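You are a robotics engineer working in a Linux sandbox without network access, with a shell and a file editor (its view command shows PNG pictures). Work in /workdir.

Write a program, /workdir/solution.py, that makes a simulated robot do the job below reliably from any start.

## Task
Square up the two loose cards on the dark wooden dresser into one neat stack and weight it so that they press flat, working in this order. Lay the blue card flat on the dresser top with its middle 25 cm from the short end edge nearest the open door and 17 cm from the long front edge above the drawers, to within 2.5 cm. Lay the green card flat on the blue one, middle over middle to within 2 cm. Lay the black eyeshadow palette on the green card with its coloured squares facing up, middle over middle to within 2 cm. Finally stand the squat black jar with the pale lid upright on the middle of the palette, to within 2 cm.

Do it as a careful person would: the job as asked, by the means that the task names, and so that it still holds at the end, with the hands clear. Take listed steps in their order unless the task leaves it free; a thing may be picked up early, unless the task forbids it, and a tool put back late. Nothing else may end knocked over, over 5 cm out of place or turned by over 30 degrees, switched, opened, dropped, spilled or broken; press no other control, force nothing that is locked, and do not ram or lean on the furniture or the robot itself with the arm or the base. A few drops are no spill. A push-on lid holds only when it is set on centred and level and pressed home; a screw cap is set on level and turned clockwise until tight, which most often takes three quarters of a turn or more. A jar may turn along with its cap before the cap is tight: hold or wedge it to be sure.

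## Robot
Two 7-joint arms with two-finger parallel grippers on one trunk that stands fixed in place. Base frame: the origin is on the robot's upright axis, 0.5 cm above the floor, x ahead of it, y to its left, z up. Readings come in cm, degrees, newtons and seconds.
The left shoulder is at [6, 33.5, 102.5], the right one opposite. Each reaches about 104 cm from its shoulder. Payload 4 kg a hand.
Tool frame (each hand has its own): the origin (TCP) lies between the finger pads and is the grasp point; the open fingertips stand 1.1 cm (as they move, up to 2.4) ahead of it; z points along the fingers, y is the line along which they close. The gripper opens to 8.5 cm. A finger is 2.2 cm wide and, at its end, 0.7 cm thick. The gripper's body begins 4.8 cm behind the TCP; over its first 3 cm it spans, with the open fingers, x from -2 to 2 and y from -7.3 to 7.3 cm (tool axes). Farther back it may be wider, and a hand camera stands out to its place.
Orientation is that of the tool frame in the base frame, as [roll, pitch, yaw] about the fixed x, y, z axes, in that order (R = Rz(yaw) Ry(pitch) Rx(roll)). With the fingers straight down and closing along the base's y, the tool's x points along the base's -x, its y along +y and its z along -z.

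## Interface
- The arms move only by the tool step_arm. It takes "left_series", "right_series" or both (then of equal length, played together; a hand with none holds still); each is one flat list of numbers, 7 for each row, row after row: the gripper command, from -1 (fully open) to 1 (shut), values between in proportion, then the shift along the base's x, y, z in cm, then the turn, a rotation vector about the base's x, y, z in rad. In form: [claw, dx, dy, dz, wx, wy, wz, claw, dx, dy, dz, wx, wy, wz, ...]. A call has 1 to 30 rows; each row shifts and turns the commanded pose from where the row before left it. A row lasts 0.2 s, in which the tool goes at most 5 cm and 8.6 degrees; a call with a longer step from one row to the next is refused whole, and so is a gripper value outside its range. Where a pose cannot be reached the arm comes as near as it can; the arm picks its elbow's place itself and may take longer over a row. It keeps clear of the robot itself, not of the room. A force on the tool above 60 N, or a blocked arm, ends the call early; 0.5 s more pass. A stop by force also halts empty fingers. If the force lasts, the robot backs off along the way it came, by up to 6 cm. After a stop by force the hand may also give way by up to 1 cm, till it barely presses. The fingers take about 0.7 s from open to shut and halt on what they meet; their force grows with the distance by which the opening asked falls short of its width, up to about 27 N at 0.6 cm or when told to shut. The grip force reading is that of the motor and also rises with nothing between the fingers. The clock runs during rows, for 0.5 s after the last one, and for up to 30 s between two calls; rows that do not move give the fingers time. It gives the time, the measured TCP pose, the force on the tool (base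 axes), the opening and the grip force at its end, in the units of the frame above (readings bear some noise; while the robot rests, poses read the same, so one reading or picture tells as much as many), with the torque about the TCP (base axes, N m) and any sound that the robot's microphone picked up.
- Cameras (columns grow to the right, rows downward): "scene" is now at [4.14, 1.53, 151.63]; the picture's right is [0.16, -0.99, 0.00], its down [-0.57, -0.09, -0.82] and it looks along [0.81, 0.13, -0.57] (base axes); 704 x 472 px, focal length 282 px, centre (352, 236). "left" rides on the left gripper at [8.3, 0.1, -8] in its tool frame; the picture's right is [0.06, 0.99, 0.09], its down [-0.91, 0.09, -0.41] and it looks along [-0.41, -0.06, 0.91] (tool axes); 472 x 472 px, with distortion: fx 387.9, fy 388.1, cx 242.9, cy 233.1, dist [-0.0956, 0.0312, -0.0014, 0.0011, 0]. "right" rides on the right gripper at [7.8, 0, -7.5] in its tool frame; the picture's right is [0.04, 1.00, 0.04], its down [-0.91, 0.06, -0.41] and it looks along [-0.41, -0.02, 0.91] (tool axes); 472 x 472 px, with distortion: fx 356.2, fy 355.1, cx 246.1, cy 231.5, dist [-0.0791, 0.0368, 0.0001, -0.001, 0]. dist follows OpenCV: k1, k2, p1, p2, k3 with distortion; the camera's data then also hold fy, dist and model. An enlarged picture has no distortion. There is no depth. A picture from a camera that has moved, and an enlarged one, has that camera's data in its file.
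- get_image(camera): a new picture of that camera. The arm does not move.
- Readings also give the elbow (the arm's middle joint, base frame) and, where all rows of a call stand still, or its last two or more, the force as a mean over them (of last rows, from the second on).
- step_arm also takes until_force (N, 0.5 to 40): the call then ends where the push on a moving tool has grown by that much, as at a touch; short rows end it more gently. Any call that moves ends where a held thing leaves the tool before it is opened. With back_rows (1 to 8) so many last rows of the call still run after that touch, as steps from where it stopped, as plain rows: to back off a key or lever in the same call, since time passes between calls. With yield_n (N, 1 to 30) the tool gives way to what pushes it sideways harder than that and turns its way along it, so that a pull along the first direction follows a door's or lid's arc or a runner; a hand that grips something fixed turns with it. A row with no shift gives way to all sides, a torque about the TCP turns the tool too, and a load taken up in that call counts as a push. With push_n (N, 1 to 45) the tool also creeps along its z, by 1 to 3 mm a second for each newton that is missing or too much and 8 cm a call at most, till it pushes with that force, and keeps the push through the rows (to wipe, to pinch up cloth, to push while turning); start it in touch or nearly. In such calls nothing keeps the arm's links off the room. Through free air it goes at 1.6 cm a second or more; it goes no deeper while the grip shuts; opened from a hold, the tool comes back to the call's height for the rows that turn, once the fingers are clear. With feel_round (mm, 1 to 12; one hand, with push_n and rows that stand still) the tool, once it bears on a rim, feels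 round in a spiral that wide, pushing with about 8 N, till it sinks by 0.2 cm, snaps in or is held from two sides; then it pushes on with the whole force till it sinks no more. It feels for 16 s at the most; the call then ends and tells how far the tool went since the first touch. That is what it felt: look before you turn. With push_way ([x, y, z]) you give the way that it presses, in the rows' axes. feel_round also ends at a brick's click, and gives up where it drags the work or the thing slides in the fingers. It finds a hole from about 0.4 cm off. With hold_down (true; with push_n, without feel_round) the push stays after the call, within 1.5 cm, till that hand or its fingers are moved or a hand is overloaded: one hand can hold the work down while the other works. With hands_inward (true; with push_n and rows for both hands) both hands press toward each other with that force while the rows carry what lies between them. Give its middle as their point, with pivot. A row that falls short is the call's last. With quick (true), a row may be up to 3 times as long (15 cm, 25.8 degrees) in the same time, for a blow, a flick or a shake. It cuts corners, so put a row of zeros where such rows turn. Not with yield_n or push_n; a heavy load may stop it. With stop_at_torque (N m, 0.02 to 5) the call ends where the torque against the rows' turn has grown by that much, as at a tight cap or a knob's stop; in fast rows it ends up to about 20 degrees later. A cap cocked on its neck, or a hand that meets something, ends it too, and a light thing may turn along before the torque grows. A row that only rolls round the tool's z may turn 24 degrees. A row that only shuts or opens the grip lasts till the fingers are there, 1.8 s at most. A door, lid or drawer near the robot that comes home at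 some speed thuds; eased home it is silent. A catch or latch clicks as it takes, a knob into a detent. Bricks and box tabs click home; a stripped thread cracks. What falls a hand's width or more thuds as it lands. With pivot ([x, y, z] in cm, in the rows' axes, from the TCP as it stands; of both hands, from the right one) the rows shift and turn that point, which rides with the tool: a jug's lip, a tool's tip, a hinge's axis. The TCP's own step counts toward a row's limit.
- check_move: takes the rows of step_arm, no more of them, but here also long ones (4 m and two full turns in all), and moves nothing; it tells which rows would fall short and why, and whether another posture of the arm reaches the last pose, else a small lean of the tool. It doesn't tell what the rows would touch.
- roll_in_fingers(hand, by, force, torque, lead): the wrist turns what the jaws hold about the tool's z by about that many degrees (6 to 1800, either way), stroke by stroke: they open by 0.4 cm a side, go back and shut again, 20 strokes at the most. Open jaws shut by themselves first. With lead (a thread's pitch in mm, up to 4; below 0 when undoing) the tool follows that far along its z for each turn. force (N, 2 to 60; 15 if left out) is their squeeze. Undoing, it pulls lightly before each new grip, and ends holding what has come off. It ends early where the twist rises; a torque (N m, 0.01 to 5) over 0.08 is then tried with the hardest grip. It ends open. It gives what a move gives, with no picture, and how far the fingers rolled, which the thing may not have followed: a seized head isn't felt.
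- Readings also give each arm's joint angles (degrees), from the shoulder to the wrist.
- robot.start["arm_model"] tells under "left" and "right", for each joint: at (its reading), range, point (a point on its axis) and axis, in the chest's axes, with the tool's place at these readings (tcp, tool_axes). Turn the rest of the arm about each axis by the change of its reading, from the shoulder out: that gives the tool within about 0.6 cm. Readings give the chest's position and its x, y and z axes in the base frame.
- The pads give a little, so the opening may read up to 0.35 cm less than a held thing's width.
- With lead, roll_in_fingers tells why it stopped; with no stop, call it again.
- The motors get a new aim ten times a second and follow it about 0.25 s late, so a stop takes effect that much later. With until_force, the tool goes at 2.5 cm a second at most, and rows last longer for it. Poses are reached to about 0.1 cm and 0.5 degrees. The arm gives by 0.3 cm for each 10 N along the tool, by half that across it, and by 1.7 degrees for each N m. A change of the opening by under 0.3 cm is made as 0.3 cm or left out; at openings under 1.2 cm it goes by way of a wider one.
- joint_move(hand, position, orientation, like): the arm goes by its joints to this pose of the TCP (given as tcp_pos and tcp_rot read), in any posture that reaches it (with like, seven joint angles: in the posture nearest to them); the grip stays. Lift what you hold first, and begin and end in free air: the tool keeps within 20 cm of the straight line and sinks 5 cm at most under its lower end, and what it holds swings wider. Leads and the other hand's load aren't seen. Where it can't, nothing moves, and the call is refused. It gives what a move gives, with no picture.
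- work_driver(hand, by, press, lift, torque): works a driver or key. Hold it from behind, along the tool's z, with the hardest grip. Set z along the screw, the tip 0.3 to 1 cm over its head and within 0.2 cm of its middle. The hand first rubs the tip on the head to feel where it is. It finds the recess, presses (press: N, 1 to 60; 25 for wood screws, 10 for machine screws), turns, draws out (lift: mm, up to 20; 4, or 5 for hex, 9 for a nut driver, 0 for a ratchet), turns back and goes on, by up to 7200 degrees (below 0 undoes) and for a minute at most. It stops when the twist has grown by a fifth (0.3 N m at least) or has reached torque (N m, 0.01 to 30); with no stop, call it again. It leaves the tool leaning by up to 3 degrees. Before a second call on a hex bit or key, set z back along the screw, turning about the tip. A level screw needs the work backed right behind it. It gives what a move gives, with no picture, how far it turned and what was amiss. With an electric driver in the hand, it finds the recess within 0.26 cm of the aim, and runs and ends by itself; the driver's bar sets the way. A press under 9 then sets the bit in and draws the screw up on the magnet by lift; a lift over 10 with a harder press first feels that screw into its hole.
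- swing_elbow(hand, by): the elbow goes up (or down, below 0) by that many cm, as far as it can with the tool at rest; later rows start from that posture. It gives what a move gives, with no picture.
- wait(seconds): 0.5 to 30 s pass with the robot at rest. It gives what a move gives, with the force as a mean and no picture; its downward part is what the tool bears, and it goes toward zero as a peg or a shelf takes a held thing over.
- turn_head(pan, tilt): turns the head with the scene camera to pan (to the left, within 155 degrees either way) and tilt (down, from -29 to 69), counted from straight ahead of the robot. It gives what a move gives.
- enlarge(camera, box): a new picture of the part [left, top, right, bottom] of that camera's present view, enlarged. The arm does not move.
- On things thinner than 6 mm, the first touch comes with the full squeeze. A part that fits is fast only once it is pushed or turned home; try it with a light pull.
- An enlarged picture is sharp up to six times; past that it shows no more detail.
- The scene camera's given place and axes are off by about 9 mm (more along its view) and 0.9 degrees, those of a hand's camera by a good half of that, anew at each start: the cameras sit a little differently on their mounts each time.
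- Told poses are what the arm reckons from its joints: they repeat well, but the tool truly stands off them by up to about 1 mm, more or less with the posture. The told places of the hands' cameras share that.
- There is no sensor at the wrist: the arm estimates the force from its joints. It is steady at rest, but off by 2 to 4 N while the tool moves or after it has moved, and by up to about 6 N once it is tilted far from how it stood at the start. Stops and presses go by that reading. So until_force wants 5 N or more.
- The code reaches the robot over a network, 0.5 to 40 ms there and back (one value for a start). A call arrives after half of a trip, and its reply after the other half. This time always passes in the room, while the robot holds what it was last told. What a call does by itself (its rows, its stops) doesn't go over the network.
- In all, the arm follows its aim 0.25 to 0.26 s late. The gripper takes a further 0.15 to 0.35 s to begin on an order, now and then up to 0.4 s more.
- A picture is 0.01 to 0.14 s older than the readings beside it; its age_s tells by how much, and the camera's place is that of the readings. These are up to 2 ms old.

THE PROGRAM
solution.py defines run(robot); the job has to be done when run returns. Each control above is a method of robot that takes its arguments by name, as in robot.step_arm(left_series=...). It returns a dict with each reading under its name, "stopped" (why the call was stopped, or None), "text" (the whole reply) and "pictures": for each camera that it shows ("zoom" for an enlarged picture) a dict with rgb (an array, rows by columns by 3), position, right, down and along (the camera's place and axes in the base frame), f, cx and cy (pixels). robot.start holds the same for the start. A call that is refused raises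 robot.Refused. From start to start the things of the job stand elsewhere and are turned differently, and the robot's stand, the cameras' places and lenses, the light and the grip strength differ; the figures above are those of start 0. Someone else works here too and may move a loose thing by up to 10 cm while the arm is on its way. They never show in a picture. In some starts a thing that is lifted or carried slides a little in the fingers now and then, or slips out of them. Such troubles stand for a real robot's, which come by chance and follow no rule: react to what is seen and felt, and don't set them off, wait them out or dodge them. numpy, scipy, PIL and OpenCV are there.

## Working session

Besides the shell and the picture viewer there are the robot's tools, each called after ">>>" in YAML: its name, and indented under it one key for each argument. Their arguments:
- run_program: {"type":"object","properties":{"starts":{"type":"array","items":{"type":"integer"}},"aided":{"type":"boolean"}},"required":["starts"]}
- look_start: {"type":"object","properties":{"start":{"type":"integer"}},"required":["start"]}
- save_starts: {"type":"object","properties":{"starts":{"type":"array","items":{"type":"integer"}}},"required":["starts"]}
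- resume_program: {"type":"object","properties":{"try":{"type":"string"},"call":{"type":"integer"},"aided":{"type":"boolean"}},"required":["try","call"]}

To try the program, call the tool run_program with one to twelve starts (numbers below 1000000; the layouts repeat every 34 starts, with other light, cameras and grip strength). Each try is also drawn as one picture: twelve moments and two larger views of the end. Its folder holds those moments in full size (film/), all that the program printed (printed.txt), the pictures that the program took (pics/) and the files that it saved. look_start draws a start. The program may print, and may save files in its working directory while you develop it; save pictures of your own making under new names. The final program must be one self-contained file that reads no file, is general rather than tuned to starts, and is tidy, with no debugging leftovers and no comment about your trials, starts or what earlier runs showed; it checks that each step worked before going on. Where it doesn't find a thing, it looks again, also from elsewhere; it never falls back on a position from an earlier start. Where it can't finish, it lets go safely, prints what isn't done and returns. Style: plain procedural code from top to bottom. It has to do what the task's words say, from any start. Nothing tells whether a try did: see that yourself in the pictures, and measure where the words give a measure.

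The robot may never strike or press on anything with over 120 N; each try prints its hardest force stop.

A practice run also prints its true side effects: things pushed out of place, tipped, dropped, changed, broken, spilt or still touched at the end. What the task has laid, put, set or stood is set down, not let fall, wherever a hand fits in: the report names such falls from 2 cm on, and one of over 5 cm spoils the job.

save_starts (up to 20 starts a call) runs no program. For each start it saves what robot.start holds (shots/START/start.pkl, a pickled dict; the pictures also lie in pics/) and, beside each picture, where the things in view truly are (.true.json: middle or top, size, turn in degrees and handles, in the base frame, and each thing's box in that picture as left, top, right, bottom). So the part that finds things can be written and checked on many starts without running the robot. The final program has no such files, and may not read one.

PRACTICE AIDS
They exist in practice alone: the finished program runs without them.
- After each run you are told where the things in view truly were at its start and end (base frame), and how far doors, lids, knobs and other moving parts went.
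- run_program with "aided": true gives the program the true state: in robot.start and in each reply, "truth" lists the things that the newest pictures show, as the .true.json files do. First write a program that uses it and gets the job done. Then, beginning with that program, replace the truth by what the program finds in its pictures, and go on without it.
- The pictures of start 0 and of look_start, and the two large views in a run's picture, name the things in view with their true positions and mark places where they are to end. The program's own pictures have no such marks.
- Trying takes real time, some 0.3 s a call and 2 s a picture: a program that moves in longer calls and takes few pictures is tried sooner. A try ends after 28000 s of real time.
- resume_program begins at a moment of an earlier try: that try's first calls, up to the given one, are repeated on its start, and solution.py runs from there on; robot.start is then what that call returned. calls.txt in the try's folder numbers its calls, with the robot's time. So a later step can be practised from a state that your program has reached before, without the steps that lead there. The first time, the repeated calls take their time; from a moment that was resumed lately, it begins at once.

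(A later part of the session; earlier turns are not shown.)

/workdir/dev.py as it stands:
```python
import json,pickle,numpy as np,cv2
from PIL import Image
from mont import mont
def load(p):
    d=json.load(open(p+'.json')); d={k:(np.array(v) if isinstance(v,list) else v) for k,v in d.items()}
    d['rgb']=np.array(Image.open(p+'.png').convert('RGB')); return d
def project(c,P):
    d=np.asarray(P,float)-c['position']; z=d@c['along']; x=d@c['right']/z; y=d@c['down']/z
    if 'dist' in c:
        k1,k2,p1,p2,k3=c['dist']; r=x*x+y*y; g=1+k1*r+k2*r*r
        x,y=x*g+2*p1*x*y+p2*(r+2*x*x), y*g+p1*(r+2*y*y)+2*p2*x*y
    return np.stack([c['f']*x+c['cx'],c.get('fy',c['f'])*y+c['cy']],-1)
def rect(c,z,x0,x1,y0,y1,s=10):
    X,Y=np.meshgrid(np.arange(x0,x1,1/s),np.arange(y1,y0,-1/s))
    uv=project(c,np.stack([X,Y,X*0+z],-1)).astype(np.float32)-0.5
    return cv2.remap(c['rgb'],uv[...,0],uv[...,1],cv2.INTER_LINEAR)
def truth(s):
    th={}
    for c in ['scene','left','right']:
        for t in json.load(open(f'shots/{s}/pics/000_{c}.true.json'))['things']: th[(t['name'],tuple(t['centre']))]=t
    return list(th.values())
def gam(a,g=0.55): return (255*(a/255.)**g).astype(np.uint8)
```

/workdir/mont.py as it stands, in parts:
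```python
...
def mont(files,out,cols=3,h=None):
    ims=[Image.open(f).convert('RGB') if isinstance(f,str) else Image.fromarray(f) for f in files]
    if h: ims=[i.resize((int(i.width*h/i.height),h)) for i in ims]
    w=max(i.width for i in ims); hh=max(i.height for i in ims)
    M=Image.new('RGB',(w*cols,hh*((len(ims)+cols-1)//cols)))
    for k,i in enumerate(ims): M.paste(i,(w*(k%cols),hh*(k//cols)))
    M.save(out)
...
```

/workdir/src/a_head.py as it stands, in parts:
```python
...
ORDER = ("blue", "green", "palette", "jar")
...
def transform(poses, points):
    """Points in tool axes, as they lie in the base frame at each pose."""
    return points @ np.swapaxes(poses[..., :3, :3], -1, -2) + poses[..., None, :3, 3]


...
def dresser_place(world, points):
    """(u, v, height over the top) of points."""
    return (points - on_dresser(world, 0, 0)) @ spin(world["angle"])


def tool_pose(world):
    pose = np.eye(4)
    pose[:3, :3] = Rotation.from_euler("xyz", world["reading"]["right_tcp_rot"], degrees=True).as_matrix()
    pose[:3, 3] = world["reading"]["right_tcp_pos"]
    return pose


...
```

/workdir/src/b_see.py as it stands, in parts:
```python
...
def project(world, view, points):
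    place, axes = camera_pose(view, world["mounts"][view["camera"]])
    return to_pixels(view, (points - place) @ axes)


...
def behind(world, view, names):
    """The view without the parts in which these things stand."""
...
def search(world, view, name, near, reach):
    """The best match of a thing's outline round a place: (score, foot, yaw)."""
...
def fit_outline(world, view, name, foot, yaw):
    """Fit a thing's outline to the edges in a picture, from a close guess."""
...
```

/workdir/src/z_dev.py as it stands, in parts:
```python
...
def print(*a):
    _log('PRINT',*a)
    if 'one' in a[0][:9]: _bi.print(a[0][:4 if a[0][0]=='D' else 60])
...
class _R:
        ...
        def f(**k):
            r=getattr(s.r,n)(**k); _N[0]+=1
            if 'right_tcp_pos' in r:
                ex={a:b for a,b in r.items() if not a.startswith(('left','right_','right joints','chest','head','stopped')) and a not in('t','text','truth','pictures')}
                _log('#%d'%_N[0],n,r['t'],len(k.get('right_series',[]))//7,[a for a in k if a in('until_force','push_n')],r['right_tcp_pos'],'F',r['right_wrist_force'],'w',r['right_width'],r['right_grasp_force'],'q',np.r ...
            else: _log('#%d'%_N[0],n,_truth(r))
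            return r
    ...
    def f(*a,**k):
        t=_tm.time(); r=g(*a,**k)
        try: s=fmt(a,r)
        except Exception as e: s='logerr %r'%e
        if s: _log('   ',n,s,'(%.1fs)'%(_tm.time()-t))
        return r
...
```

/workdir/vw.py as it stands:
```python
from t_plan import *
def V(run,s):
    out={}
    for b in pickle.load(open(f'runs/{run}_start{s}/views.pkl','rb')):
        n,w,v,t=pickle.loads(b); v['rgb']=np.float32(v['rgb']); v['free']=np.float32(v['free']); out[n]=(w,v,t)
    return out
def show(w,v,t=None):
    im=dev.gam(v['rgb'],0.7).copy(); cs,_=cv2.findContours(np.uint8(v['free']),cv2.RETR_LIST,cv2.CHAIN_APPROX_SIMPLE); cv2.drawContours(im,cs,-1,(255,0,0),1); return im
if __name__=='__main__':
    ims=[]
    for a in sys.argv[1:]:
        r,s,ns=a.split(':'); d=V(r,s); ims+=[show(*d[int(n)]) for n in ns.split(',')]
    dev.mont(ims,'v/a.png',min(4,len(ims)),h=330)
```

```bash
cd /workdir && cat > /tmp/a.py <<'E'
import sys; sys.path.insert(0,'/workdir')
from vw import *
d=V('025','83'); ims=[]
for n in (65,78):
    w,v,t=d[n]
    vb=behind(w,v,ORDER[1:])
    im=show(w,vb)
    c,r=project(w,v,w['things']['blue']['foot']); c=int(c); r=int(r)
    print(n,w['things'],v['rgb'].shape)
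    for reach in (1.0,12):
        s=search(w,vb,'blue',w['things']['blue']['foot'],reach); f=fit_outline(w,vb,'blue',s[1],s[2])
        print(reach,s,{k:np.round(x,2) for k,x in f.items() if k not in('good','rays')})
    ims.append(cv2.resize(im[r-70:r+70,c-100:c+100],None,fx=3,fy=3))
cv2.imwrite('v/a.png',cv2.cvtColor(np.hstack(ims),cv2.COLOR_RGB2BGR))
E
python3 /tmp/a.py | cut -c1-420
```

```text
65 {'blue': {'foot': array([ 80.05916432, -15.75685743,  78.22298038]), 'yaw': np.float64(40.9498945904979)}, 'green': {'foot': array([67.90686346,  4.59447467, 78.22298038]), 'yaw': np.float64(160.80919444659185)}, 'palette': {'foot': array([ 84.93403111, -20.96529226,  78.22298038]), 'yaw': np.float64(42.36438861371835), 'scale': np.float64(0.9955846218666533), 'support': np.float64(1.0), 'seen': np.float64(1.0), '
        True,  True,  True,  True,  True,  True,  True,  True,  True,
        True,  True,  True,  True,  True,  True,  True,  True,  True,
        True,  True,  True,  True,  True,  True,  True,  True,  True,
        True,  True,  True,  True,  True,  True,  True,  True,  True,
        True,  True,  True,  True,  True,  True,  True,  True,  True,
        True,  True,  True,  True,  True,  True,  True,  True,  True,
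        True,  True,  True,  True,  True,  True,  True,  True,  True,
        True,  True,  True,  True,  True,  True,  True,  True,  True,
        True,  True,  True,  True,  True,  True,  True,  True,  True,
        True,  True,  True,  True,  True,  True,  True,  True,  True,
        True,  True,  True,  True,  True,  True,  True,  True,  True,
        True,  True,  True,  True,  True,  True,  True,  True,  True,
        True,  True,  True,  True,  True,  True,  True,  True,  True,
        True,  True,  True,  True,  True,  True,  True,  True,  True,
        True,  True,  True,  True,  True,  True,  True,  True,  True,
        True,  True,  True,  True,  True,  True,  True,  True,  True,
        True,  True,  True,  True,  True,  True,  True,  True,  True,
        True,  True,  True,  True,  True,  True,  True,  True,  True,
        True,  True,  True,  True,  True]), 'rays': array([[ 23.25918555,  -8.64047959, 108.1644265 ],
       [ 23.04955551,  -8.49221552, 108.01949514],
       [ 22.83313852,  -8.34919647, 107.87970465],
       [ 22.61672153,  -8.20617741, 107.73991417],
       [ 22.40030453,  -8.06315835, 107.60012368],
       [ 22.17710058,  -7.9253843 , 107.46547406],
       [ 22.16225503,  -7.52810565, 107.0765958 ],
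       [ 22.36495427,  -7.37145836, 106.92305876],
       [ 22.56030931,  -7.20995765, 106.76477789],
       [ 22.77035275,  -7.05816376, 106.6159847 ],
       [ 22.97305199,  -6.90151646, 106.46244767],
       [ 23.54878972,  -6.86533397, 106.42647124],
       [ 23.76520672,  -7.00835302, 106.56626173],
       [ 23.96804979,  -7.1618621 , 106.71633395],
       [ 24.1980407 ,  -7.29439114, 106.84584271],
       [ 24.40088378,  -7.44790021, 106.99591493],
       [ 24.62408773,  -7.58567426, 107.13056455],
       [ 24.57395001,  -7.95946908, 107.49651764],
       [ 24.39328335,  -8.1306766 , 107.6642862 ],
       [ 24.17589572,  -8.27761708, 107.80833555],
       [ 23.98788487,  -8.44397119, 107.97136027],
       [ 23.77049724,  -8.59091168, 108.11540961],
       [ 21.36606128,  -7.39913957, 106.95112325],
       [ 21.14964428,  -7.25612052, 106.81133276],
       [ 20.93322729,  -7.11310146, 106.67154228],
       [ 20.7168103 ,  -6.9700824 , 106.53175179],
       [ 20.49360634,  -6.83230835, 106.39710217],
       [ 20.29076327,  -6.67879928, 106.24702995],
       [ 20.30529449,  -6.30093426, 105.87712706],
       [ 20.51533792,  -6.14914036, 105.72833387],
       [ 20.71803716,  -5.99249307, 105.57479684],
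       [ 20.91339221,  -5.83099236, 105.41651596],
       [ 21.11609145,  -5.67434507, 105.26297893],
       [ 21.66923937,  -5.61350394, 105.20288626],
       [ 21.87208245,  -5.76701301, 105.35295848],
       [ 22.10207336,  -5.89954205, 105.48246724],
       [ 22.31170339,  -6.04780612, 105.62739859],
       [ 22.52812039,  -6.19082517, 105.76718908],
       [ 22.74453738,  -6.33384423, 105.90697957],
       [ 22.73902205,  -6.7468579 , 106.31128043],
       [ 22.54366701,  -6.90835861, 106.46956131],
       [ 22.33362357,  -7.0601525 , 106.6183545 ],
       [ 22.13092433,  -7.2167998 , 106.77189153],
       [ 21.93556929,  -7.3783005 , 106.9301724 ],
       [ 21.71185405,  -9.83626749, 109.33647177],
       [ 21.48865009,  -9.69849344, 109.20182215],
       [ 21.2722331 ,  -9.55547438, 109.06203167],
       [ 21.05581611,  -9.41245532, 108.92224118],
       [ 20.84618607,  -9.26419126, 108.77730982],
       [ 20.62976908,  -9.1211722 , 108.63751934],
       [ 20.62115326,  -8.70855013, 108.2336155 ],
       [ 20.83119669,  -8.55675624, 108.08482231],
       [ 21.03389593,  -8.40010894, 107.93128528],
       [ 21.22925097,  -8.23860824, 107.7730044 ],
       [ 21.42460602,  -8.07710753, 107.61472352],
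       [ 22.00824518,  -8.05587686, 107.59337566],
       [ 22.22466218,  -8.19889591, 107.73316614],
       [ 22.43429221,  -8.34715998, 107.8780975 ],
       [ 22.66428312,  -8.47968902, 108.00760625],
       [ 22.8671262 ,  -8.63319809, 108.15767847],
       [ 23.08354319,  -8.77621715, 108.29746896],
       [ 23.06222501,  -9.15932718, 108.67251271],
       [ 22.86686996,  -9.32082789, 108.83079359],
       [ 22.66417072,  -9.47747519, 108.98433062],
       [ 22.4467831 ,  -9.62441567, 109.12837997],
       [ 22.25142805,  -9.78591637, 109.28666084],
       [ 19.83909066,  -8.57919245, 108.10774593],
       [ 19.62267367,  -8.43617339, 107.96795544],
       [ 19.41304363,  -8.28790933, 107.82302409],
       [ 19.18983968,  -8.15013528, 107.68837447],
       [ 18.97342269,  -8.00711622, 107.54858398],
       [ 18.75700569,  -7.86409717, 107.40879349],
       [ 18.77153691,  -7.48623214, 107.0388906 ],
       [ 18.96689196,  -7.32473144, 106.88060973],
       [ 19.1695912 ,  -7.16808414, 106.72707269],
       [ 19.37229044,  -7.01143684, 106.57353566],
       [ 19.58233387,  -6.85964295, 106.42474247],
       [ 20.11512091,  -6.81453684, 106.38007241],
       [ 20.33153791,  -6.9575559 , 106.5198629 ],
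       [ 20.55474186,  -7.09532995, 106.65451252],
       [ 20.75758494,  -7.24883902, 106.80458474],
       [ 20.98078889,  -7.38661307, 106.93923436],
       [ 21.19041892,  -7.53487713, 107.08416571],
       [ 21.19792028,  -7.92730238, 107.46830013],
       [ 20.99522104,  -8.08394968, 107.62183716],
       [ 20.79986599,  -8.24545038, 107.78011804],
       [ 20.58247837,  -8.39239087, 107.92416739],
       [ 20.38712332,  -8.55389157, 108.08244826],
       [ 20.18488343, -11.01632036, 110.49309445],
       [ 19.9752534 , -10.8680563 , 110.3481631 ],
       [ 19.7588364 , -10.72503724, 110.20837261],
       [ 19.53563245, -10.58726319, 110.07372299],
       [ 19.32600242, -10.43899913, 109.92879164],
       [ 19.11637238, -10.29073506, 109.78386028],
       [ 19.10208406,  -9.90355483, 109.40486673],
       [ 19.29009492,  -9.73720072, 109.24184201],
       [ 19.49279416,  -9.58055342, 109.08830498],
       [ 19.71018178,  -9.43361293, 108.94425563],
       [ 19.90553683,  -9.27211223, 108.78597476],
       [ 20.46091369,  -9.25166476, 108.76542093],
       [ 20.67054372,  -9.39992882, 108.91035229],
       [ 20.88017375,  -9.54819288, 109.05528364],
       [ 21.10337771,  -9.68596693, 109.18993326],
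       [ 21.3197947 ,  -9.82898599, 109.32972375],
       [ 21.53621169,  -9.97200505, 109.46951424],
       [ 21.52846743, -10.34462507, 109.83427626],
       [ 21.32576819, -10.50127236, 109.98781329],
       [ 21.12306895, -10.65791966, 110.14135032],
       [ 20.9350581 , -10.82427377, 110.30437504],
       [ 20.72501467, -10.97606766, 110.45316823],
       [ 18.29854612,  -9.76973534, 109.27465034],
       [ 18.08891609,  -9.62147128, 109.12971899],
       [ 17.87928606,  -9.47320721, 108.98478763],
       [ 17.6560821 ,  -9.33543316, 108.85013801],
       [ 17.43966511,  -9.19241411, 108.71034752],
       [ 17.22324811,  -9.04939505, 108.57055704],
       [ 17.23777934,  -8.67153002, 108.20065415],
       [ 17.42579019,  -8.50517591, 108.03762943],
       [ 17.63583362,  -8.35338202, 107.88883624],
       [ 17.86056544,  -8.21129494, 107.74953074],
       [ 18.04857629,  -8.04494083, 107.58650602],
       [ 18.57457638,  -8.00507973, 107.54697682],
       [ 18.79778033,  -8.14285378, 107.68162644],
       [ 19.01419732,  -8.28587284, 107.82141693],
       [ 19.23061432,  -8.4288919 , 107.96120742],
       [ 19.44703131,  -8.57191095, 108.1009979 ],
       [ 19.67023526,  -8.709685  , 108.23564752],
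       [ 19.6715069 ,  -9.11745367, 108.63480752],
       [ 19.46880766,  -9.27410097, 108.78834455],
       [ 19.2807968 ,  -9.44045508, 108.95136927],
       [ 19.07075337,  -9.59224897, 109.10016246],
       [ 18.86070994,  -9.74404286, 109.24895565],
       [ 18.61719105, -12.22784328, 111.68056233],
       [ 18.40077406, -12.08482423, 111.54077184],
       [ 18.1775701 , -11.94705018, 111.40612222],
       [ 17.97472703, -11.7935411 , 111.25605   ],
       [ 17.75152308, -11.65576706, 111.12140038],
       [ 17.54189304, -11.50750299, 110.97646903],
       [ 17.5536381 , -11.0791459 , 110.55714259],
       [ 17.76368153, -10.927352  , 110.4083494 ],
       [ 17.97372497, -10.77555811, 110.25955621],
       [ 18.16908001, -10.61405741, 110.10127533],
       [ 18.37177925, -10.45741011, 109.9477383 ],
       [ 18.93394307, -10.43171763, 109.92204361],
       [ 19.1435731 , -10.5799817 , 110.06697497],
       [ 19.35999009, -10.72300075, 110.20676545],
       [ 19.57640709, -10.86601981, 110.34655594],
       [ 19.78603712, -11.01428387, 110.49148729],
       [ 20.00924108, -11.15205792, 110.62613692],
       [ 20.01674243, -11.54448317, 111.01027134],
       [ 19.82138739, -11.70598387, 111.16855221],
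       [ 19.61868815, -11.86263117, 111.32208924],
       [ 19.40864471, -12.01442506, 111.47088243],
       [ 19.19860128, -12.16621895, 111.61967562],
       [ 16.75121462, -10.96552324, 110.44669562],
       [ 16.54158459, -10.81725917, 110.30176426],
       [ 16.31838064, -10.67948512, 110.16711464],
       [ 16.1087506 , -10.53122106, 110.02218329],
       [ 15.88554665, -10.39344701, 109.88753367],
       [ 15.66912966, -10.25042795, 109.74774318],
       [ 15.69667756,  -9.8519745 , 109.35767385],
       [ 15.8993768 ,  -9.6953272 , 109.20413682],
       [ 16.12410862,  -9.55324012, 109.06483131],
       [ 16.31946367,  -9.39173942, 108.90655044],
       [ 16.51481872,  -9.23023872, 108.74826956],
       [ 17.04760576,  -9.18513261, 108.7035995 ],
       [ 17.25723579,  -9.33339667, 108.84853085],
       [ 17.48043975,  -9.47117072, 108.98318047],
       [ 17.69685674,  -9.61418978, 109.12297096],
       [ 17.90648677,  -9.76245384, 109.26790232],
       [ 18.12969073,  -9.90022789, 109.40255194],
       [ 18.13040512, -10.29789815, 109.79182722],
       [ 17.93505008, -10.45939885, 109.9501081 ],
       [ 17.73235084, -10.61604615, 110.10364513],
       [ 17.53699579, -10.77754685, 110.26192601],
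       [ 17.33429655, -10.93419415, 110.41546304]])}, 'jar': {'foot': array([ 62.66698909, -14.03653443,  78.22298038]), 'yaw': np.float64(1.105398277666081e-16), 'scale': np.float64(1.0007100625895888), 'support': np.float64(1.0), 'seen': np.float64(1.0), 'colour': np.float64(1.0), 'good': array([ True,  True,  True,  True,  True,  True,  True,  True,  True,
        True,  True,  True,  True,  True,  True,  True,  True,  True,
        True,  True,  True,  True,  True,  True,  True,  True,  True,
        True,  True,  True,  True,  True,  True,  True,  True,  True,
        True,  True,  True,  True,  True,  True,  True,  True,  True,
        True,  True,  True,  True,  True,  True,  True,  True,  True,
        True,  True,  True,  True,  True,  True]), 'rays': array([[13.34124822,  0.35746207, 91.24976878],
       [12.95972137,  0.38089078, 91.22720419],
       [12.57828647,  0.41162922, 91.19748407],
       [12.20769919,  0.48464666, 91.1263669 ],
       [11.86630874,  0.61096811, 91.00304261],
       [11.51861678,  0.72373715, 90.89299076],
       [11.21127843,  0.88567793, 90.73476603],
       [10.91742787,  1.05817655, 90.56619326],
       [10.65787489,  1.25641079, 90.3723949 ],
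       [10.42937606,  1.47234847, 90.1612367 ],
       [10.23426392,  1.70352623, 89.93512778],
       [10.05616738,  1.94160918, 89.70224295],
       [ 9.91349128,  2.19237501, 89.45690864],
       [ 9.79820857,  2.45169648, 89.20317277],
       [ 9.79200755,  3.91371658, 90.15092293],
       [ 9.78482018,  4.18206622, 89.88824475],
       [ 9.76717249,  4.45271124, 89.62332977],
       [ 9.82896116,  4.71997853, 89.36164427],
       [ 9.9295101 ,  4.98114806, 89.10589028],
       [10.0495011 ,  5.23926645, 88.85310418],
       [10.22481583,  5.48108228, 88.61622294],
       [10.42650274,  5.71270386, 88.3892952 ],
       [10.66903003,  5.92373318, 88.18248549],
       [10.92782986,  6.1261666 , 87.98407449],
       [11.23394843,  6.29164371, 87.82179385],
       [11.55184959,  6.44536328, 87.67101115],
       [11.89545877,  6.56826973, 87.55036625],
       [12.2521602 ,  6.67164033, 87.44883214],
       [12.62507952,  6.74098113, 87.3805938 ],
       [13.00906221,  6.76074527, 87.36087491],
       [13.3911859 ,  6.80163742, 87.32047579],
       [13.77251383,  6.75677121, 87.36402556],
       [14.15609266,  6.73301163, 87.38691206],
       [14.51507653,  6.6326753 , 87.48478269],
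       [14.87418217,  6.53970762, 87.5754401 ],
       [15.20856111,  6.40776239, 87.70427625],
       [15.53281951,  6.26348507, 87.84519399],
       [15.8080669 ,  6.07420988, 88.03020722],
       [16.08183597,  5.88599401, 88.21418491],
       [16.30285914,  5.66531351, 88.42999305],
       [16.50666451,  5.4376636 , 88.65264018],
       [16.65774338,  5.19033497, 88.89460169],
       [16.80921308,  4.94312829, 89.13644345],
       [16.92305556,  3.49535043, 88.17464742],
       [16.98003539,  3.22672611, 88.43754626],
       [16.97741437,  2.95543961, 88.70310881],
       [16.94518657,  2.68654817, 88.96635554],
       [16.90327404,  2.41768346, 89.22958548],
       [16.79323524,  2.15877162, 89.48313863],
       [16.66451753,  1.90430359, 89.73235988],
       [16.51604629,  1.65296171, 89.97854008],
       [16.30573247,  1.42495813, 90.20193455],
       [16.06320517,  1.2139288 , 90.40874426],
       [15.79776346,  1.01684061, 90.60192931],
       [15.52158309,  0.82277149, 90.79216942],
       [15.17544315,  0.6985132 , 90.91414007],
       [14.84478984,  0.55629383, 91.05367768],
       [14.48007501,  0.46602166, 91.14239761],
       [14.11118411,  0.38267985, 91.22433752],
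       [13.72317299,  0.37691672, 91.23035484]])}} (472, 704, 3)
1.0 (0.08373766392469406, array([ 79.45916432, -16.50685743,  78.22298038]), 44.0) {'foot': array([ 79.46, -16.51,  78.22]), 'yaw': np.float64(44.0), 'scale': np.float64(1.0), 'support': np.float64(0.0), 'seen': np.float64(1.0), 'colour': np.float32(0.0)}
12 (0.142081618309021, array([ 68.95916432, -20.25685743,  78.22298038]), 112.0) {'foot': array([ 68.96, -20.26,  78.22]), 'yaw': np.float64(112.0), 'scale': np.float64(1.0), 'support': np.float64(0.0), 'seen': np.float64(0.57), 'colour': np.float32(0.0)}
78 {'blue': {'foot': array([ 80.05916432, -15.75685743,  78.22298038]), 'yaw': np.float64(40.9498945904979)}, 'green': {'foot': array([67.79192131,  4.63714069, 78.22298038]), 'yaw': np.float64(161.37535141473123)}, 'palette': {'foot': array([ 84.93403111, -20.96529226,  78.22298038]), 'yaw': np.float64(42.36438861371835), 'scale': np.float64(0.9955846218666533), 'support': np.float64(1.0), 'seen': np.float64(1.0), '
        True,  True,  True,  True,  True,  True,  True,  True,  True,
        True,  True,  True,  True,  True,  True,  True,  True,  True,
        True,  True,  True,  True,  True,  True,  True,  True,  True,
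        True,  True,  True,  True,  True,  True,  True,  True,  True,
        True,  True,  True,  True,  True,  True,  True,  True,  True,
        True,  True,  True,  True,  True,  True,  True,  True,  True,
        True,  True,  True,  True,  True,  True,  True,  True,  True,
        True,  True,  True,  True,  True,  True,  True,  True,  True,
        True,  True,  True,  True,  True,  True,  True,  True,  True,
        True,  True,  True,  True,  True,  True,  True,  True,  True,
        True,  True,  True,  True,  True,  True,  True,  True,  True,
        True,  True,  True,  True,  True,  True,  True,  True,  True,
        True,  True,  True,  True,  True,  True,  True,  True,  True,
        True,  True,  True,  True,  True,  True,  True,  True,  True,
        True,  True,  True,  True,  True,  True,  True,  True,  True,
        True,  True,  True,  True,  True,  True,  True,  True,  True,
        True,  True,  True,  True,  True,  True,  True,  True,  True,
        True,  True,  True,  True,  True,  True,  True,  True,  True,
        True,  True,  True,  True,  True]), 'rays': array([[ 23.25918555,  -8.64047959, 108.1644265 ],
       [ 23.04955551,  -8.49221552, 108.01949514],
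       [ 22.83313852,  -8.34919647, 107.87970465],
       [ 22.61672153,  -8.20617741, 107.73991417],
       [ 22.40030453,  -8.06315835, 107.60012368],
       [ 22.17710058,  -7.9253843 , 107.46547406],
       [ 22.16225503,  -7.52810565, 107.0765958 ],
       [ 22.36495427,  -7.37145836, 106.92305876],
       [ 22.56030931,  -7.20995765, 106.76477789],
       [ 22.77035275,  -7.05816376, 106.6159847 ],
       [ 22.97305199,  -6.90151646, 106.46244767],
       [ 23.54878972,  -6.86533397, 106.42647124],
       [ 23.76520672,  -7.00835302, 106.56626173],
       [ 23.96804979,  -7.1618621 , 106.71633395],
       [ 24.1980407 ,  -7.29439114, 106.84584271],
       [ 24.40088378,  -7.44790021, 106.99591493],
       [ 24.62408773,  -7.58567426, 107.13056455],
       [ 24.57395001,  -7.95946908, 107.49651764],
       [ 24.39328335,  -8.1306766 , 107.6642862 ],
       [ 24.17589572,  -8.27761708, 107.80833555],
       [ 23.98788487,  -8.44397119, 107.97136027],
       [ 23.77049724,  -8.59091168, 108.11540961],
       [ 21.36606128,  -7.39913957, 106.95112325],
       [ 21.14964428,  -7.25612052, 106.81133276],
       [ 20.93322729,  -7.11310146, 106.67154228],
       [ 20.7168103 ,  -6.9700824 , 106.53175179],
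       [ 20.49360634,  -6.83230835, 106.39710217],
       [ 20.29076327,  -6.67879928, 106.24702995],
       [ 20.30529449,  -6.30093426, 105.87712706],
       [ 20.51533792,  -6.14914036, 105.72833387],
       [ 20.71803716,  -5.99249307, 105.57479684],
       [ 20.91339221,  -5.83099236, 105.41651596],
       [ 21.11609145,  -5.67434507, 105.26297893],
       [ 21.66923937,  -5.61350394, 105.20288626],
       [ 21.87208245,  -5.76701301, 105.35295848],
       [ 22.10207336,  -5.89954205, 105.48246724],
       [ 22.31170339,  -6.04780612, 105.62739859],
       [ 22.52812039,  -6.19082517, 105.76718908],
       [ 22.74453738,  -6.33384423, 105.90697957],
       [ 22.73902205,  -6.7468579 , 106.31128043],
       [ 22.54366701,  -6.90835861, 106.46956131],
       [ 22.33362357,  -7.0601525 , 106.6183545 ],
       [ 22.13092433,  -7.2167998 , 106.77189153],
       [ 21.93556929,  -7.3783005 , 106.9301724 ],
       [ 21.71185405,  -9.83626749, 109.33647177],
       [ 21.48865009,  -9.69849344, 109.20182215],
       [ 21.2722331 ,  -9.55547438, 109.06203167],
       [ 21.05581611,  -9.41245532, 108.92224118],
       [ 20.84618607,  -9.26419126, 108.77730982],
       [ 20.62976908,  -9.1211722 , 108.63751934],
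       [ 20.62115326,  -8.70855013, 108.2336155 ],
       [ 20.83119669,  -8.55675624, 108.08482231],
       [ 21.03389593,  -8.40010894, 107.93128528],
       [ 21.22925097,  -8.23860824, 107.7730044 ],
       [ 21.42460602,  -8.07710753, 107.61472352],
       [ 22.00824518,  -8.05587686, 107.59337566],
       [ 22.22466218,  -8.19889591, 107.73316614],
       [ 22.43429221,  -8.34715998, 107.8780975 ],
       [ 22.66428312,  -8.47968902, 108.00760625],
       [ 22.8671262 ,  -8.63319809, 108.15767847],
       [ 23.08354319,  -8.77621715, 108.29746896],
       [ 23.06222501,  -9.15932718, 108.67251271],
       [ 22.86686996,  -9.32082789, 108.83079359],
       [ 22.66417072,  -9.47747519, 108.98433062],
       [ 22.4467831 ,  -9.62441567, 109.12837997],
       [ 22.25142805,  -9.78591637, 109.28666084],
       [ 19.83909066,  -8.57919245, 108.10774593],
       [ 19.62267367,  -8.43617339, 107.96795544],
       [ 19.41304363,  -8.28790933, 107.82302409],
       [ 19.18983968,  -8.15013528, 107.68837447],
       [ 18.97342269,  -8.00711622, 107.54858398],
       [ 18.75700569,  -7.86409717, 107.40879349],
       [ 18.77153691,  -7.48623214, 107.0388906 ],
       [ 18.96689196,  -7.32473144, 106.88060973],
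       [ 19.1695912 ,  -7.16808414, 106.72707269],
       [ 19.37229044,  -7.01143684, 106.57353566],
       [ 19.58233387,  -6.85964295, 106.42474247],
       [ 20.11512091,  -6.81453684, 106.38007241],
       [ 20.33153791,  -6.9575559 , 106.5198629 ],
       [ 20.55474186,  -7.09532995, 106.65451252],
       [ 20.75758494,  -7.24883902, 106.80458474],
       [ 20.98078889,  -7.38661307, 106.93923436],
       [ 21.19041892,  -7.53487713, 107.08416571],
       [ 21.19792028,  -7.92730238, 107.46830013],
       [ 20.99522104,  -8.08394968, 107.62183716],
       [ 20.79986599,  -8.24545038, 107.78011804],
       [ 20.58247837,  -8.39239087, 107.92416739],
       [ 20.38712332,  -8.55389157, 108.08244826],
       [ 20.18488343, -11.01632036, 110.49309445],
       [ 19.9752534 , -10.8680563 , 110.3481631 ],
       [ 19.7588364 , -10.72503724, 110.20837261],
       [ 19.53563245, -10.58726319, 110.07372299],
       [ 19.32600242, -10.43899913, 109.92879164],
       [ 19.11637238, -10.29073506, 109.78386028],
       [ 19.10208406,  -9.90355483, 109.40486673],
       [ 19.29009492,  -9.73720072, 109.24184201],
       [ 19.49279416,  -9.58055342, 109.08830498],
       [ 19.71018178,  -9.43361293, 108.94425563],
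       [ 19.90553683,  -9.27211223, 108.78597476],
       [ 20.46091369,  -9.25166476, 108.76542093],
       [ 20.67054372,  -9.39992882, 108.91035229],
       [ 20.88017375,  -9.54819288, 109.05528364],
       [ 21.10337771,  -9.68596693, 109.18993326],
       [ 21.3197947 ,  -9.82898599, 109.32972375],
       [ 21.53621169,  -9.97200505, 109.46951424],
       [ 21.52846743, -10.34462507, 109.83427626],
       [ 21.32576819, -10.50127236, 109.98781329],
       [ 21.12306895, -10.65791966, 110.14135032],
       [ 20.9350581 , -10.82427377, 110.30437504],
       [ 20.72501467, -10.97606766, 110.45316823],
       [ 18.29854612,  -9.76973534, 109.27465034],
       [ 18.08891609,  -9.62147128, 109.12971899],
       [ 17.87928606,  -9.47320721, 108.98478763],
       [ 17.6560821 ,  -9.33543316, 108.85013801],
       [ 17.43966511,  -9.19241411, 108.71034752],
       [ 17.22324811,  -9.04939505, 108.57055704],
       [ 17.23777934,  -8.67153002, 108.20065415],
       [ 17.42579019,  -8.50517591, 108.03762943],
       [ 17.63583362,  -8.35338202, 107.88883624],
       [ 17.86056544,  -8.21129494, 107.74953074],
       [ 18.04857629,  -8.04494083, 107.58650602],
       [ 18.57457638,  -8.00507973, 107.54697682],
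       [ 18.79778033,  -8.14285378, 107.68162644],
       [ 19.01419732,  -8.28587284, 107.82141693],
       [ 19.23061432,  -8.4288919 , 107.96120742],
       [ 19.44703131,  -8.57191095, 108.1009979 ],
       [ 19.67023526,  -8.709685  , 108.23564752],
       [ 19.6715069 ,  -9.11745367, 108.63480752],
       [ 19.46880766,  -9.27410097, 108.78834455],
       [ 19.2807968 ,  -9.44045508, 108.95136927],
       [ 19.07075337,  -9.59224897, 109.10016246],
       [ 18.86070994,  -9.74404286, 109.24895565],
       [ 18.61719105, -12.22784328, 111.68056233],
       [ 18.40077406, -12.08482423, 111.54077184],
       [ 18.1775701 , -11.94705018, 111.40612222],
       [ 17.97472703, -11.7935411 , 111.25605   ],
       [ 17.75152308, -11.65576706, 111.12140038],
       [ 17.54189304, -11.50750299, 110.97646903],
       [ 17.5536381 , -11.0791459 , 110.55714259],
       [ 17.76368153, -10.927352  , 110.4083494 ],
       [ 17.97372497, -10.77555811, 110.25955621],
       [ 18.16908001, -10.61405741, 110.10127533],
       [ 18.37177925, -10.45741011, 109.9477383 ],
       [ 18.93394307, -10.43171763, 109.92204361],
       [ 19.1435731 , -10.5799817 , 110.06697497],
       [ 19.35999009, -10.72300075, 110.20676545],
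       [ 19.57640709, -10.86601981, 110.34655594],
       [ 19.78603712, -11.01428387, 110.49148729],
       [ 20.00924108, -11.15205792, 110.62613692],
       [ 20.01674243, -11.54448317, 111.01027134],
       [ 19.82138739, -11.70598387, 111.16855221],
       [ 19.61868815, -11.86263117, 111.32208924],
       [ 19.40864471, -12.01442506, 111.47088243],
       [ 19.19860128, -12.16621895, 111.61967562],
       [ 16.75121462, -10.96552324, 110.44669562],
       [ 16.54158459, -10.81725917, 110.30176426],
       [ 16.31838064, -10.67948512, 110.16711464],
       [ 16.1087506 , -10.53122106, 110.02218329],
       [ 15.88554665, -10.39344701, 109.88753367],
       [ 15.66912966, -10.25042795, 109.74774318],
       [ 15.69667756,  -9.8519745 , 109.35767385],
       [ 15.8993768 ,  -9.6953272 , 109.20413682],
       [ 16.12410862,  -9.55324012, 109.06483131],
       [ 16.31946367,  -9.39173942, 108.90655044],
       [ 16.51481872,  -9.23023872, 108.74826956],
       [ 17.04760576,  -9.18513261, 108.7035995 ],
       [ 17.25723579,  -9.33339667, 108.84853085],
       [ 17.48043975,  -9.47117072, 108.98318047],
       [ 17.69685674,  -9.61418978, 109.12297096],
       [ 17.90648677,  -9.76245384, 109.26790232],
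       [ 18.12969073,  -9.90022789, 109.40255194],
       [ 18.13040512, -10.29789815, 109.79182722],
       [ 17.93505008, -10.45939885, 109.9501081 ],
       [ 17.73235084, -10.61604615, 110.10364513],
       [ 17.53699579, -10.77754685, 110.26192601],
       [ 17.33429655, -10.93419415, 110.41546304]])}, 'jar': {'foot': array([ 62.66698909, -14.03653443,  78.22298038]), 'yaw': np.float64(1.105398277666081e-16), 'scale': np.float64(1.0007100625895888), 'support': np.float64(1.0), 'seen': np.float64(1.0), 'colour': np.float64(1.0), 'good': array([ True,  True,  True,  True,  True,  True,  True,  True,  True,
        True,  True,  True,  True,  True,  True,  True,  True,  True,
        True,  True,  True,  True,  True,  True,  True,  True,  True,
        True,  True,  True,  True,  True,  True,  True,  True,  True,
        True,  True,  True,  True,  True,  True,  True,  True,  True,
        True,  True,  True,  True,  True,  True,  True,  True,  True,
        True,  True,  True,  True,  True,  True]), 'rays': array([[13.34124822,  0.35746207, 91.24976878],
       [12.95972137,  0.38089078, 91.22720419],
       [12.57828647,  0.41162922, 91.19748407],
       [12.20769919,  0.48464666, 91.1263669 ],
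       [11.86630874,  0.61096811, 91.00304261],
       [11.51861678,  0.72373715, 90.89299076],
       [11.21127843,  0.88567793, 90.73476603],
       [10.91742787,  1.05817655, 90.56619326],
       [10.65787489,  1.25641079, 90.3723949 ],
       [10.42937606,  1.47234847, 90.1612367 ],
       [10.23426392,  1.70352623, 89.93512778],
       [10.05616738,  1.94160918, 89.70224295],
       [ 9.91349128,  2.19237501, 89.45690864],
       [ 9.79820857,  2.45169648, 89.20317277],
       [ 9.79200755,  3.91371658, 90.15092293],
       [ 9.78482018,  4.18206622, 89.88824475],
       [ 9.76717249,  4.45271124, 89.62332977],
       [ 9.82896116,  4.71997853, 89.36164427],
       [ 9.9295101 ,  4.98114806, 89.10589028],
       [10.0495011 ,  5.23926645, 88.85310418],
       [10.22481583,  5.48108228, 88.61622294],
       [10.42650274,  5.71270386, 88.3892952 ],
       [10.66903003,  5.92373318, 88.18248549],
       [10.92782986,  6.1261666 , 87.98407449],
       [11.23394843,  6.29164371, 87.82179385],
       [11.55184959,  6.44536328, 87.67101115],
       [11.89545877,  6.56826973, 87.55036625],
       [12.2521602 ,  6.67164033, 87.44883214],
       [12.62507952,  6.74098113, 87.3805938 ],
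       [13.00906221,  6.76074527, 87.36087491],
       [13.3911859 ,  6.80163742, 87.32047579],
       [13.77251383,  6.75677121, 87.36402556],
       [14.15609266,  6.73301163, 87.38691206],
       [14.51507653,  6.6326753 , 87.48478269],
       [14.87418217,  6.53970762, 87.5754401 ],
       [15.20856111,  6.40776239, 87.70427625],
       [15.53281951,  6.26348507, 87.84519399],
       [15.8080669 ,  6.07420988, 88.03020722],
       [16.08183597,  5.88599401, 88.21418491],
       [16.30285914,  5.66531351, 88.42999305],
       [16.50666451,  5.4376636 , 88.65264018],
       [16.65774338,  5.19033497, 88.89460169],
       [16.80921308,  4.94312829, 89.13644345],
       [16.92305556,  3.49535043, 88.17464742],
       [16.98003539,  3.22672611, 88.43754626],
       [16.97741437,  2.95543961, 88.70310881],
       [16.94518657,  2.68654817, 88.96635554],
       [16.90327404,  2.41768346, 89.22958548],
       [16.79323524,  2.15877162, 89.48313863],
       [16.66451753,  1.90430359, 89.73235988],
       [16.51604629,  1.65296171, 89.97854008],
       [16.30573247,  1.42495813, 90.20193455],
       [16.06320517,  1.2139288 , 90.40874426],
       [15.79776346,  1.01684061, 90.60192931],
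       [15.52158309,  0.82277149, 90.79216942],
       [15.17544315,  0.6985132 , 90.91414007],
       [14.84478984,  0.55629383, 91.05367768],
       [14.48007501,  0.46602166, 91.14239761],
       [14.11118411,  0.38267985, 91.22433752],
       [13.72317299,  0.37691672, 91.23035484]])}} (472, 704, 3)
1.0 (0.5272980332374573, array([ 80.35916432, -15.90685743,  78.22298038]), 40.0) {'foot': array([ 80.21, -15.68,  78.22]), 'yaw': np.float64(41.08), 'scale': np.float64(1.02), 'support': np.float64(0.56), 'seen': np.float64(1.0), 'colour': np.float64(0.97)}
12 (0.781491219997406, array([ 81.70916432, -17.40685743,  78.22298038]), 40.0) {'foot': array([ 81.84, -17.59,  78.22]), 'yaw': np.float64(39.13), 'scale': np.float64(1.02), 'support': np.float64(0.93), 'seen': np.float64(0.59), 'colour': np.float64(0.96)}
```

View /workdir/v/a.png

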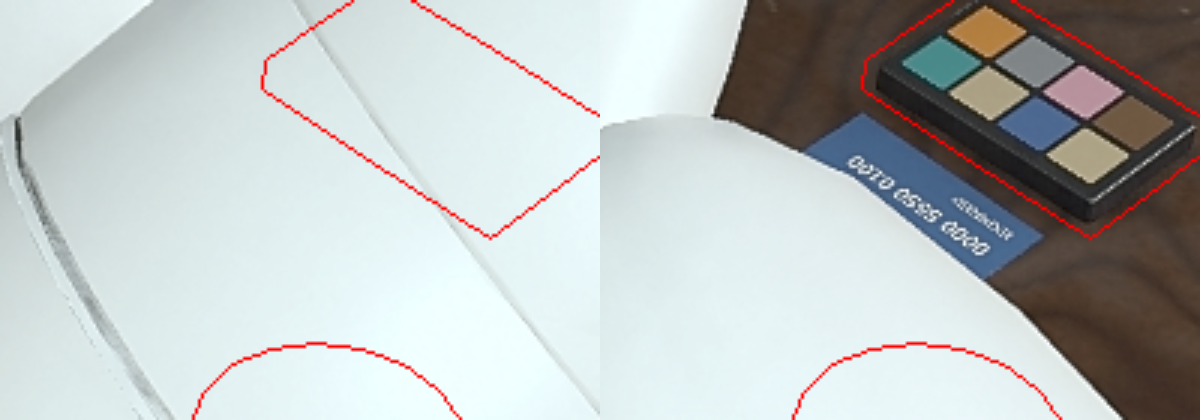

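```bash
cd /workdir; python3 lg.py 025 57 44 62 x y | cut -c1-200; grep -n -A3 -E '^57\b|^ *57[ :.]' runs/025_start57/calls.txt | cut -c1-300 | head -5; ls runs/025_start57 runs/025_start57/film | head -30; sed -n 1,200p t_plan.py | grep -n 'def '
```

```text
#44 step_arm 98.7 26 ['push_n'] [80.75 -5.17 80.87] F [-4.9 -0.4 7.9] w 3.65 2.0 q [ 8 72 -34 37 26 56 18] 
#45 step_arm 100.2 5 [] [80.54 -5.91 91.16] F [-1.1 -1.4 -0.1] w 3.92 0.1 q [ 7 64 -35 36 24 63 19] 
#46 step_arm 100.9 1 [] [80.71 -5.62 91.97] F [0.1 -0.3 0.5] w 3.92 0.0 q [ 7 64 -36 36 24 62 19] 
#47 step_arm 102.5 3 [] [80.51 -3.13 92.7] F [-1.8 -1.8 0.8] w 8.51 0.1 q [ 15 61 -24 37 26 61 -10] 
#48 get_image exp[82.1 -4.0 78.3] -74/90 exp[70.5 12.3 78.3] -127/90 eye[86.4 -13.5 78.9] -125/0 bod[65.2 -5.7 81.7] -111/0
 find right blue r13 ok score 0.99 [82.09 -4.08 78.34] 16.2 sup 1.00 seen 1.00 sc 1.003 (0.4s)
#49 enlarge exp[82.1 -4.0 78.3] -74/90 exp[70.5 12.3 78.3] -127/90 eye[86.4 -13.5 78.9] -125/0 bod[65.2 -5.7 81.7] -111/0
 choose plan_transfer 1.12 ['palette' [83.0 -4.2 78.3] 30.7 0 0 24 0.0 0.4] (0.0s)
 choose plan_stack 1.12 [10] (0.0s)
 choose plan_slide 1.67 ['blue' [83.0 -4.2 78.3] 30.7 0.0 0.0] (0.0s)
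#50 step_arm 105.5 2 [] [84.5 -3.32 91.85] F [-0.4 -0.8 -0.1] w 8.51 0.0 q [ 17 62 -20 37 28 52 -19] 
#51 step_arm 109.0 8 ['until_force'] [84.77 -3.38 84.48] F [0.1 -0.5 0.4] w 8.51 0.0 q [ 17 68 -19 36 27 50 -19] 
#52 get_image exp[82.1 -4.0 78.3] -74/90 exp[70.5 12.3 78.3] -127/90 eye[86.4 -13.5 78.9] -125/0 bod[65.2 -5.7 81.7] -111/0
 find right blue r2 ok score 0.93 [82.08 -4.08 78.34] 16.3 sup 1.00 seen 0.74 sc 1.002 (0.2s)
#53 enlarge exp[82.1 -4.0 78.3] -74/90 exp[70.5 12.3 78.3] -127/90 eye[86.4 -13.5 78.9] -125/0 bod[65.2 -5.7 81.7] -111/0
#54 step_arm 112.7 1 [] [84.75 -3.39 84.48] F [-0.3 -1.2 0.6] w 3.84 0.1 q [ 17 69 -19 35 27 51 -19] 
#55 step_arm 114.4 3 ['until_force'] [84.6 -3.32 81.87] F [-1.8 -0.7 0.6] w 3.84 0.0 q [ 16 70 -21 37 30 48 -21] 
#56 step_arm 117.4 18 ['until_force'] [84.66 -3.27 80.89] F [-1.9 -1.1 1.5] w 3.84 0.0 q [ 17 71 -20 38 30 46 -21] stopped in row 12 (right hand): the force on the tool c
 touch_down -0.04 (3.8s)
#57 step_arm 119.7 13 ['push_n'] [84.68 -2.27 80.92] F [-0.9 -1.1 0.4] w 3.84 0.2 q [ 16 72 -23 36 30 47 -14] stopped in row 10 (right hand): the force on the tool passed
PRINT At the blue: stopped in row 10 (right hand): the force on the tool passed its limit at 60 N (the readings are from after the stop); the commanded pose is now the me
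#58 step_arm 120.8 1 [] [84.71 -2.22 80.89] F [-0.6 -1.7 0.1] w 5.84 0.0 q [ 16 72 -23 36 30 47 -14] {'stops so far': '1 the hardest at 60 N'}
#59 step_arm 122.3 4 [] [81.55 -3.53 92.32] F [-0.9 -0.2 0.8] w 5.84 0.0 q [ 15 59 -23 43 27 53 -14] {'stops so far': '1 the hardest at 60 N'}
#60 step_arm 123.5 1 [] [79.86 -2.96 92.83] F [-2.0 -0.7 1.9] w 8.51 0.0 q [ 15 60 -25 37 26 61 -11] {'stops so far': '1 the hardest at 60 N'}
#61 get_image exp[82.3 -3.8 78.3] -72/90 exp[70.5 12.3 78.3] -127/90 eye[86.4 -13.5 78.9] -125/0 bod[65.2 -5.7 81.7] -111/0
 find right blue r13 ok score 0.99 [82.27 -3.86 78.34] 18.1 sup 1.00 seen 1.00 sc 1.004 (0.4s)
#62 enlarge exp[82.3 -3.8 78.3] -72/90 exp[70.5 12.3 78.3] -127/90 eye[86.4 -13.5 78.9] -125/0 bod[65.2 -5.7 81.7] -111/0
 choose plan_transfer 1.12 ['palette' [83.0 -4.2 78.3] 30.7 0 0 24 0.0 0.4] (0.0s)
 choose plan_stack 1.12 [10] (0.0s)
 choose plan_slide 1.37 ['blue' [83.0 -4.2 78.3] 30.7 0.0 0.0] (0.0s)
57:57 119.7 s step_arm
58-58 120.8 s step_arm
59-59 122.3 s step_arm
60-60 123.5 s step_arm
runs/025_start57:
calls.txt
film
film.png
log.txt
pics
printed.txt
solution.py
views.pkl

runs/025_start57/film:
00_0s.png
01_26s.png
02_67s.png
03_85s.png
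04_113s.png
05_141s.png
06_180s.png
07_230s.png
08_290s.png
09_341s.png
10_450s.png
11_542s.png
4:def W(s):
15:def C(w,b,o):
17:def draw(w,paths=(),s=8):
42:def explain(w,build,option):
44:    src=open('src/c_plan.py').read(); src=src[src.index('def hand_room'):src.index('def load_room')]
```

```bash
cd /workdir && sed -n 40,60p t_plan.py | cut -c1-260; cat > /tmp/a.py <<'E'
import sys; sys.path.insert(0,'/workdir')
from vw import *
d=V('025','57')
w,v,t=d[52]
p=tool_pose(w)
print('tcp uv',dresser_place(w,p[:3,3]).round(1),'eye',dresser_place(w,transform(p,w['eye'])).round(1),'tilt',np.degrees(np.arccos(-p[2,2])).round(), 'az',np.degrees(np.arctan2(p[1,2],p[0,2]))-w['angle'])
a=cv2.imread('runs/025_start57/film/04_113s.png'); print(a.shape)
ims=[cv2.cvtColor(a,cv2.COLOR_BGR2RGB),show(*d[52]),show(*d[53])]
dev.mont(ims,'v/a.png',3,h=400)
E
python3 /tmp/a.py | cut -c1-220
```

```text
    C(w,plan_transfer,transfer_options('jar',g+1.46*UP,yaw))
  dev.mont(ims,'v/a.png',3)
def explain(w,build,option):
    import inspect
    src=open('src/c_plan.py').read(); src=src[src.index('def hand_room'):src.index('def load_room')]
    src=src.replace('    return min(room.min()',"    i=np.unravel_index(room.argmin(),room.shape); print('   hand %.2f pose %d/%d pt'%(room.min(),i[0],len(poses)),points[i[1]].round(1),'at',dresser_place(world,transform(poses,points)[i[:2]]).round(1),'box',box
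    g=globals(); old=g['hand_room'],g['load_room']; exec(src,g)
    g['load_room']=lambda *a,**k:(print('   load %.2f'%old[1](*a,**k),end=''),old[1](*a,**k))[1]
    r=build(w,*option); g['hand_room'],g['load_room']=old; return r
tcp uv [25.9 18.8  6.1] eye [[27.8 20.9 16.9]] tilt 29.0 az 51.469744784623614
(400, 640, 3)
```

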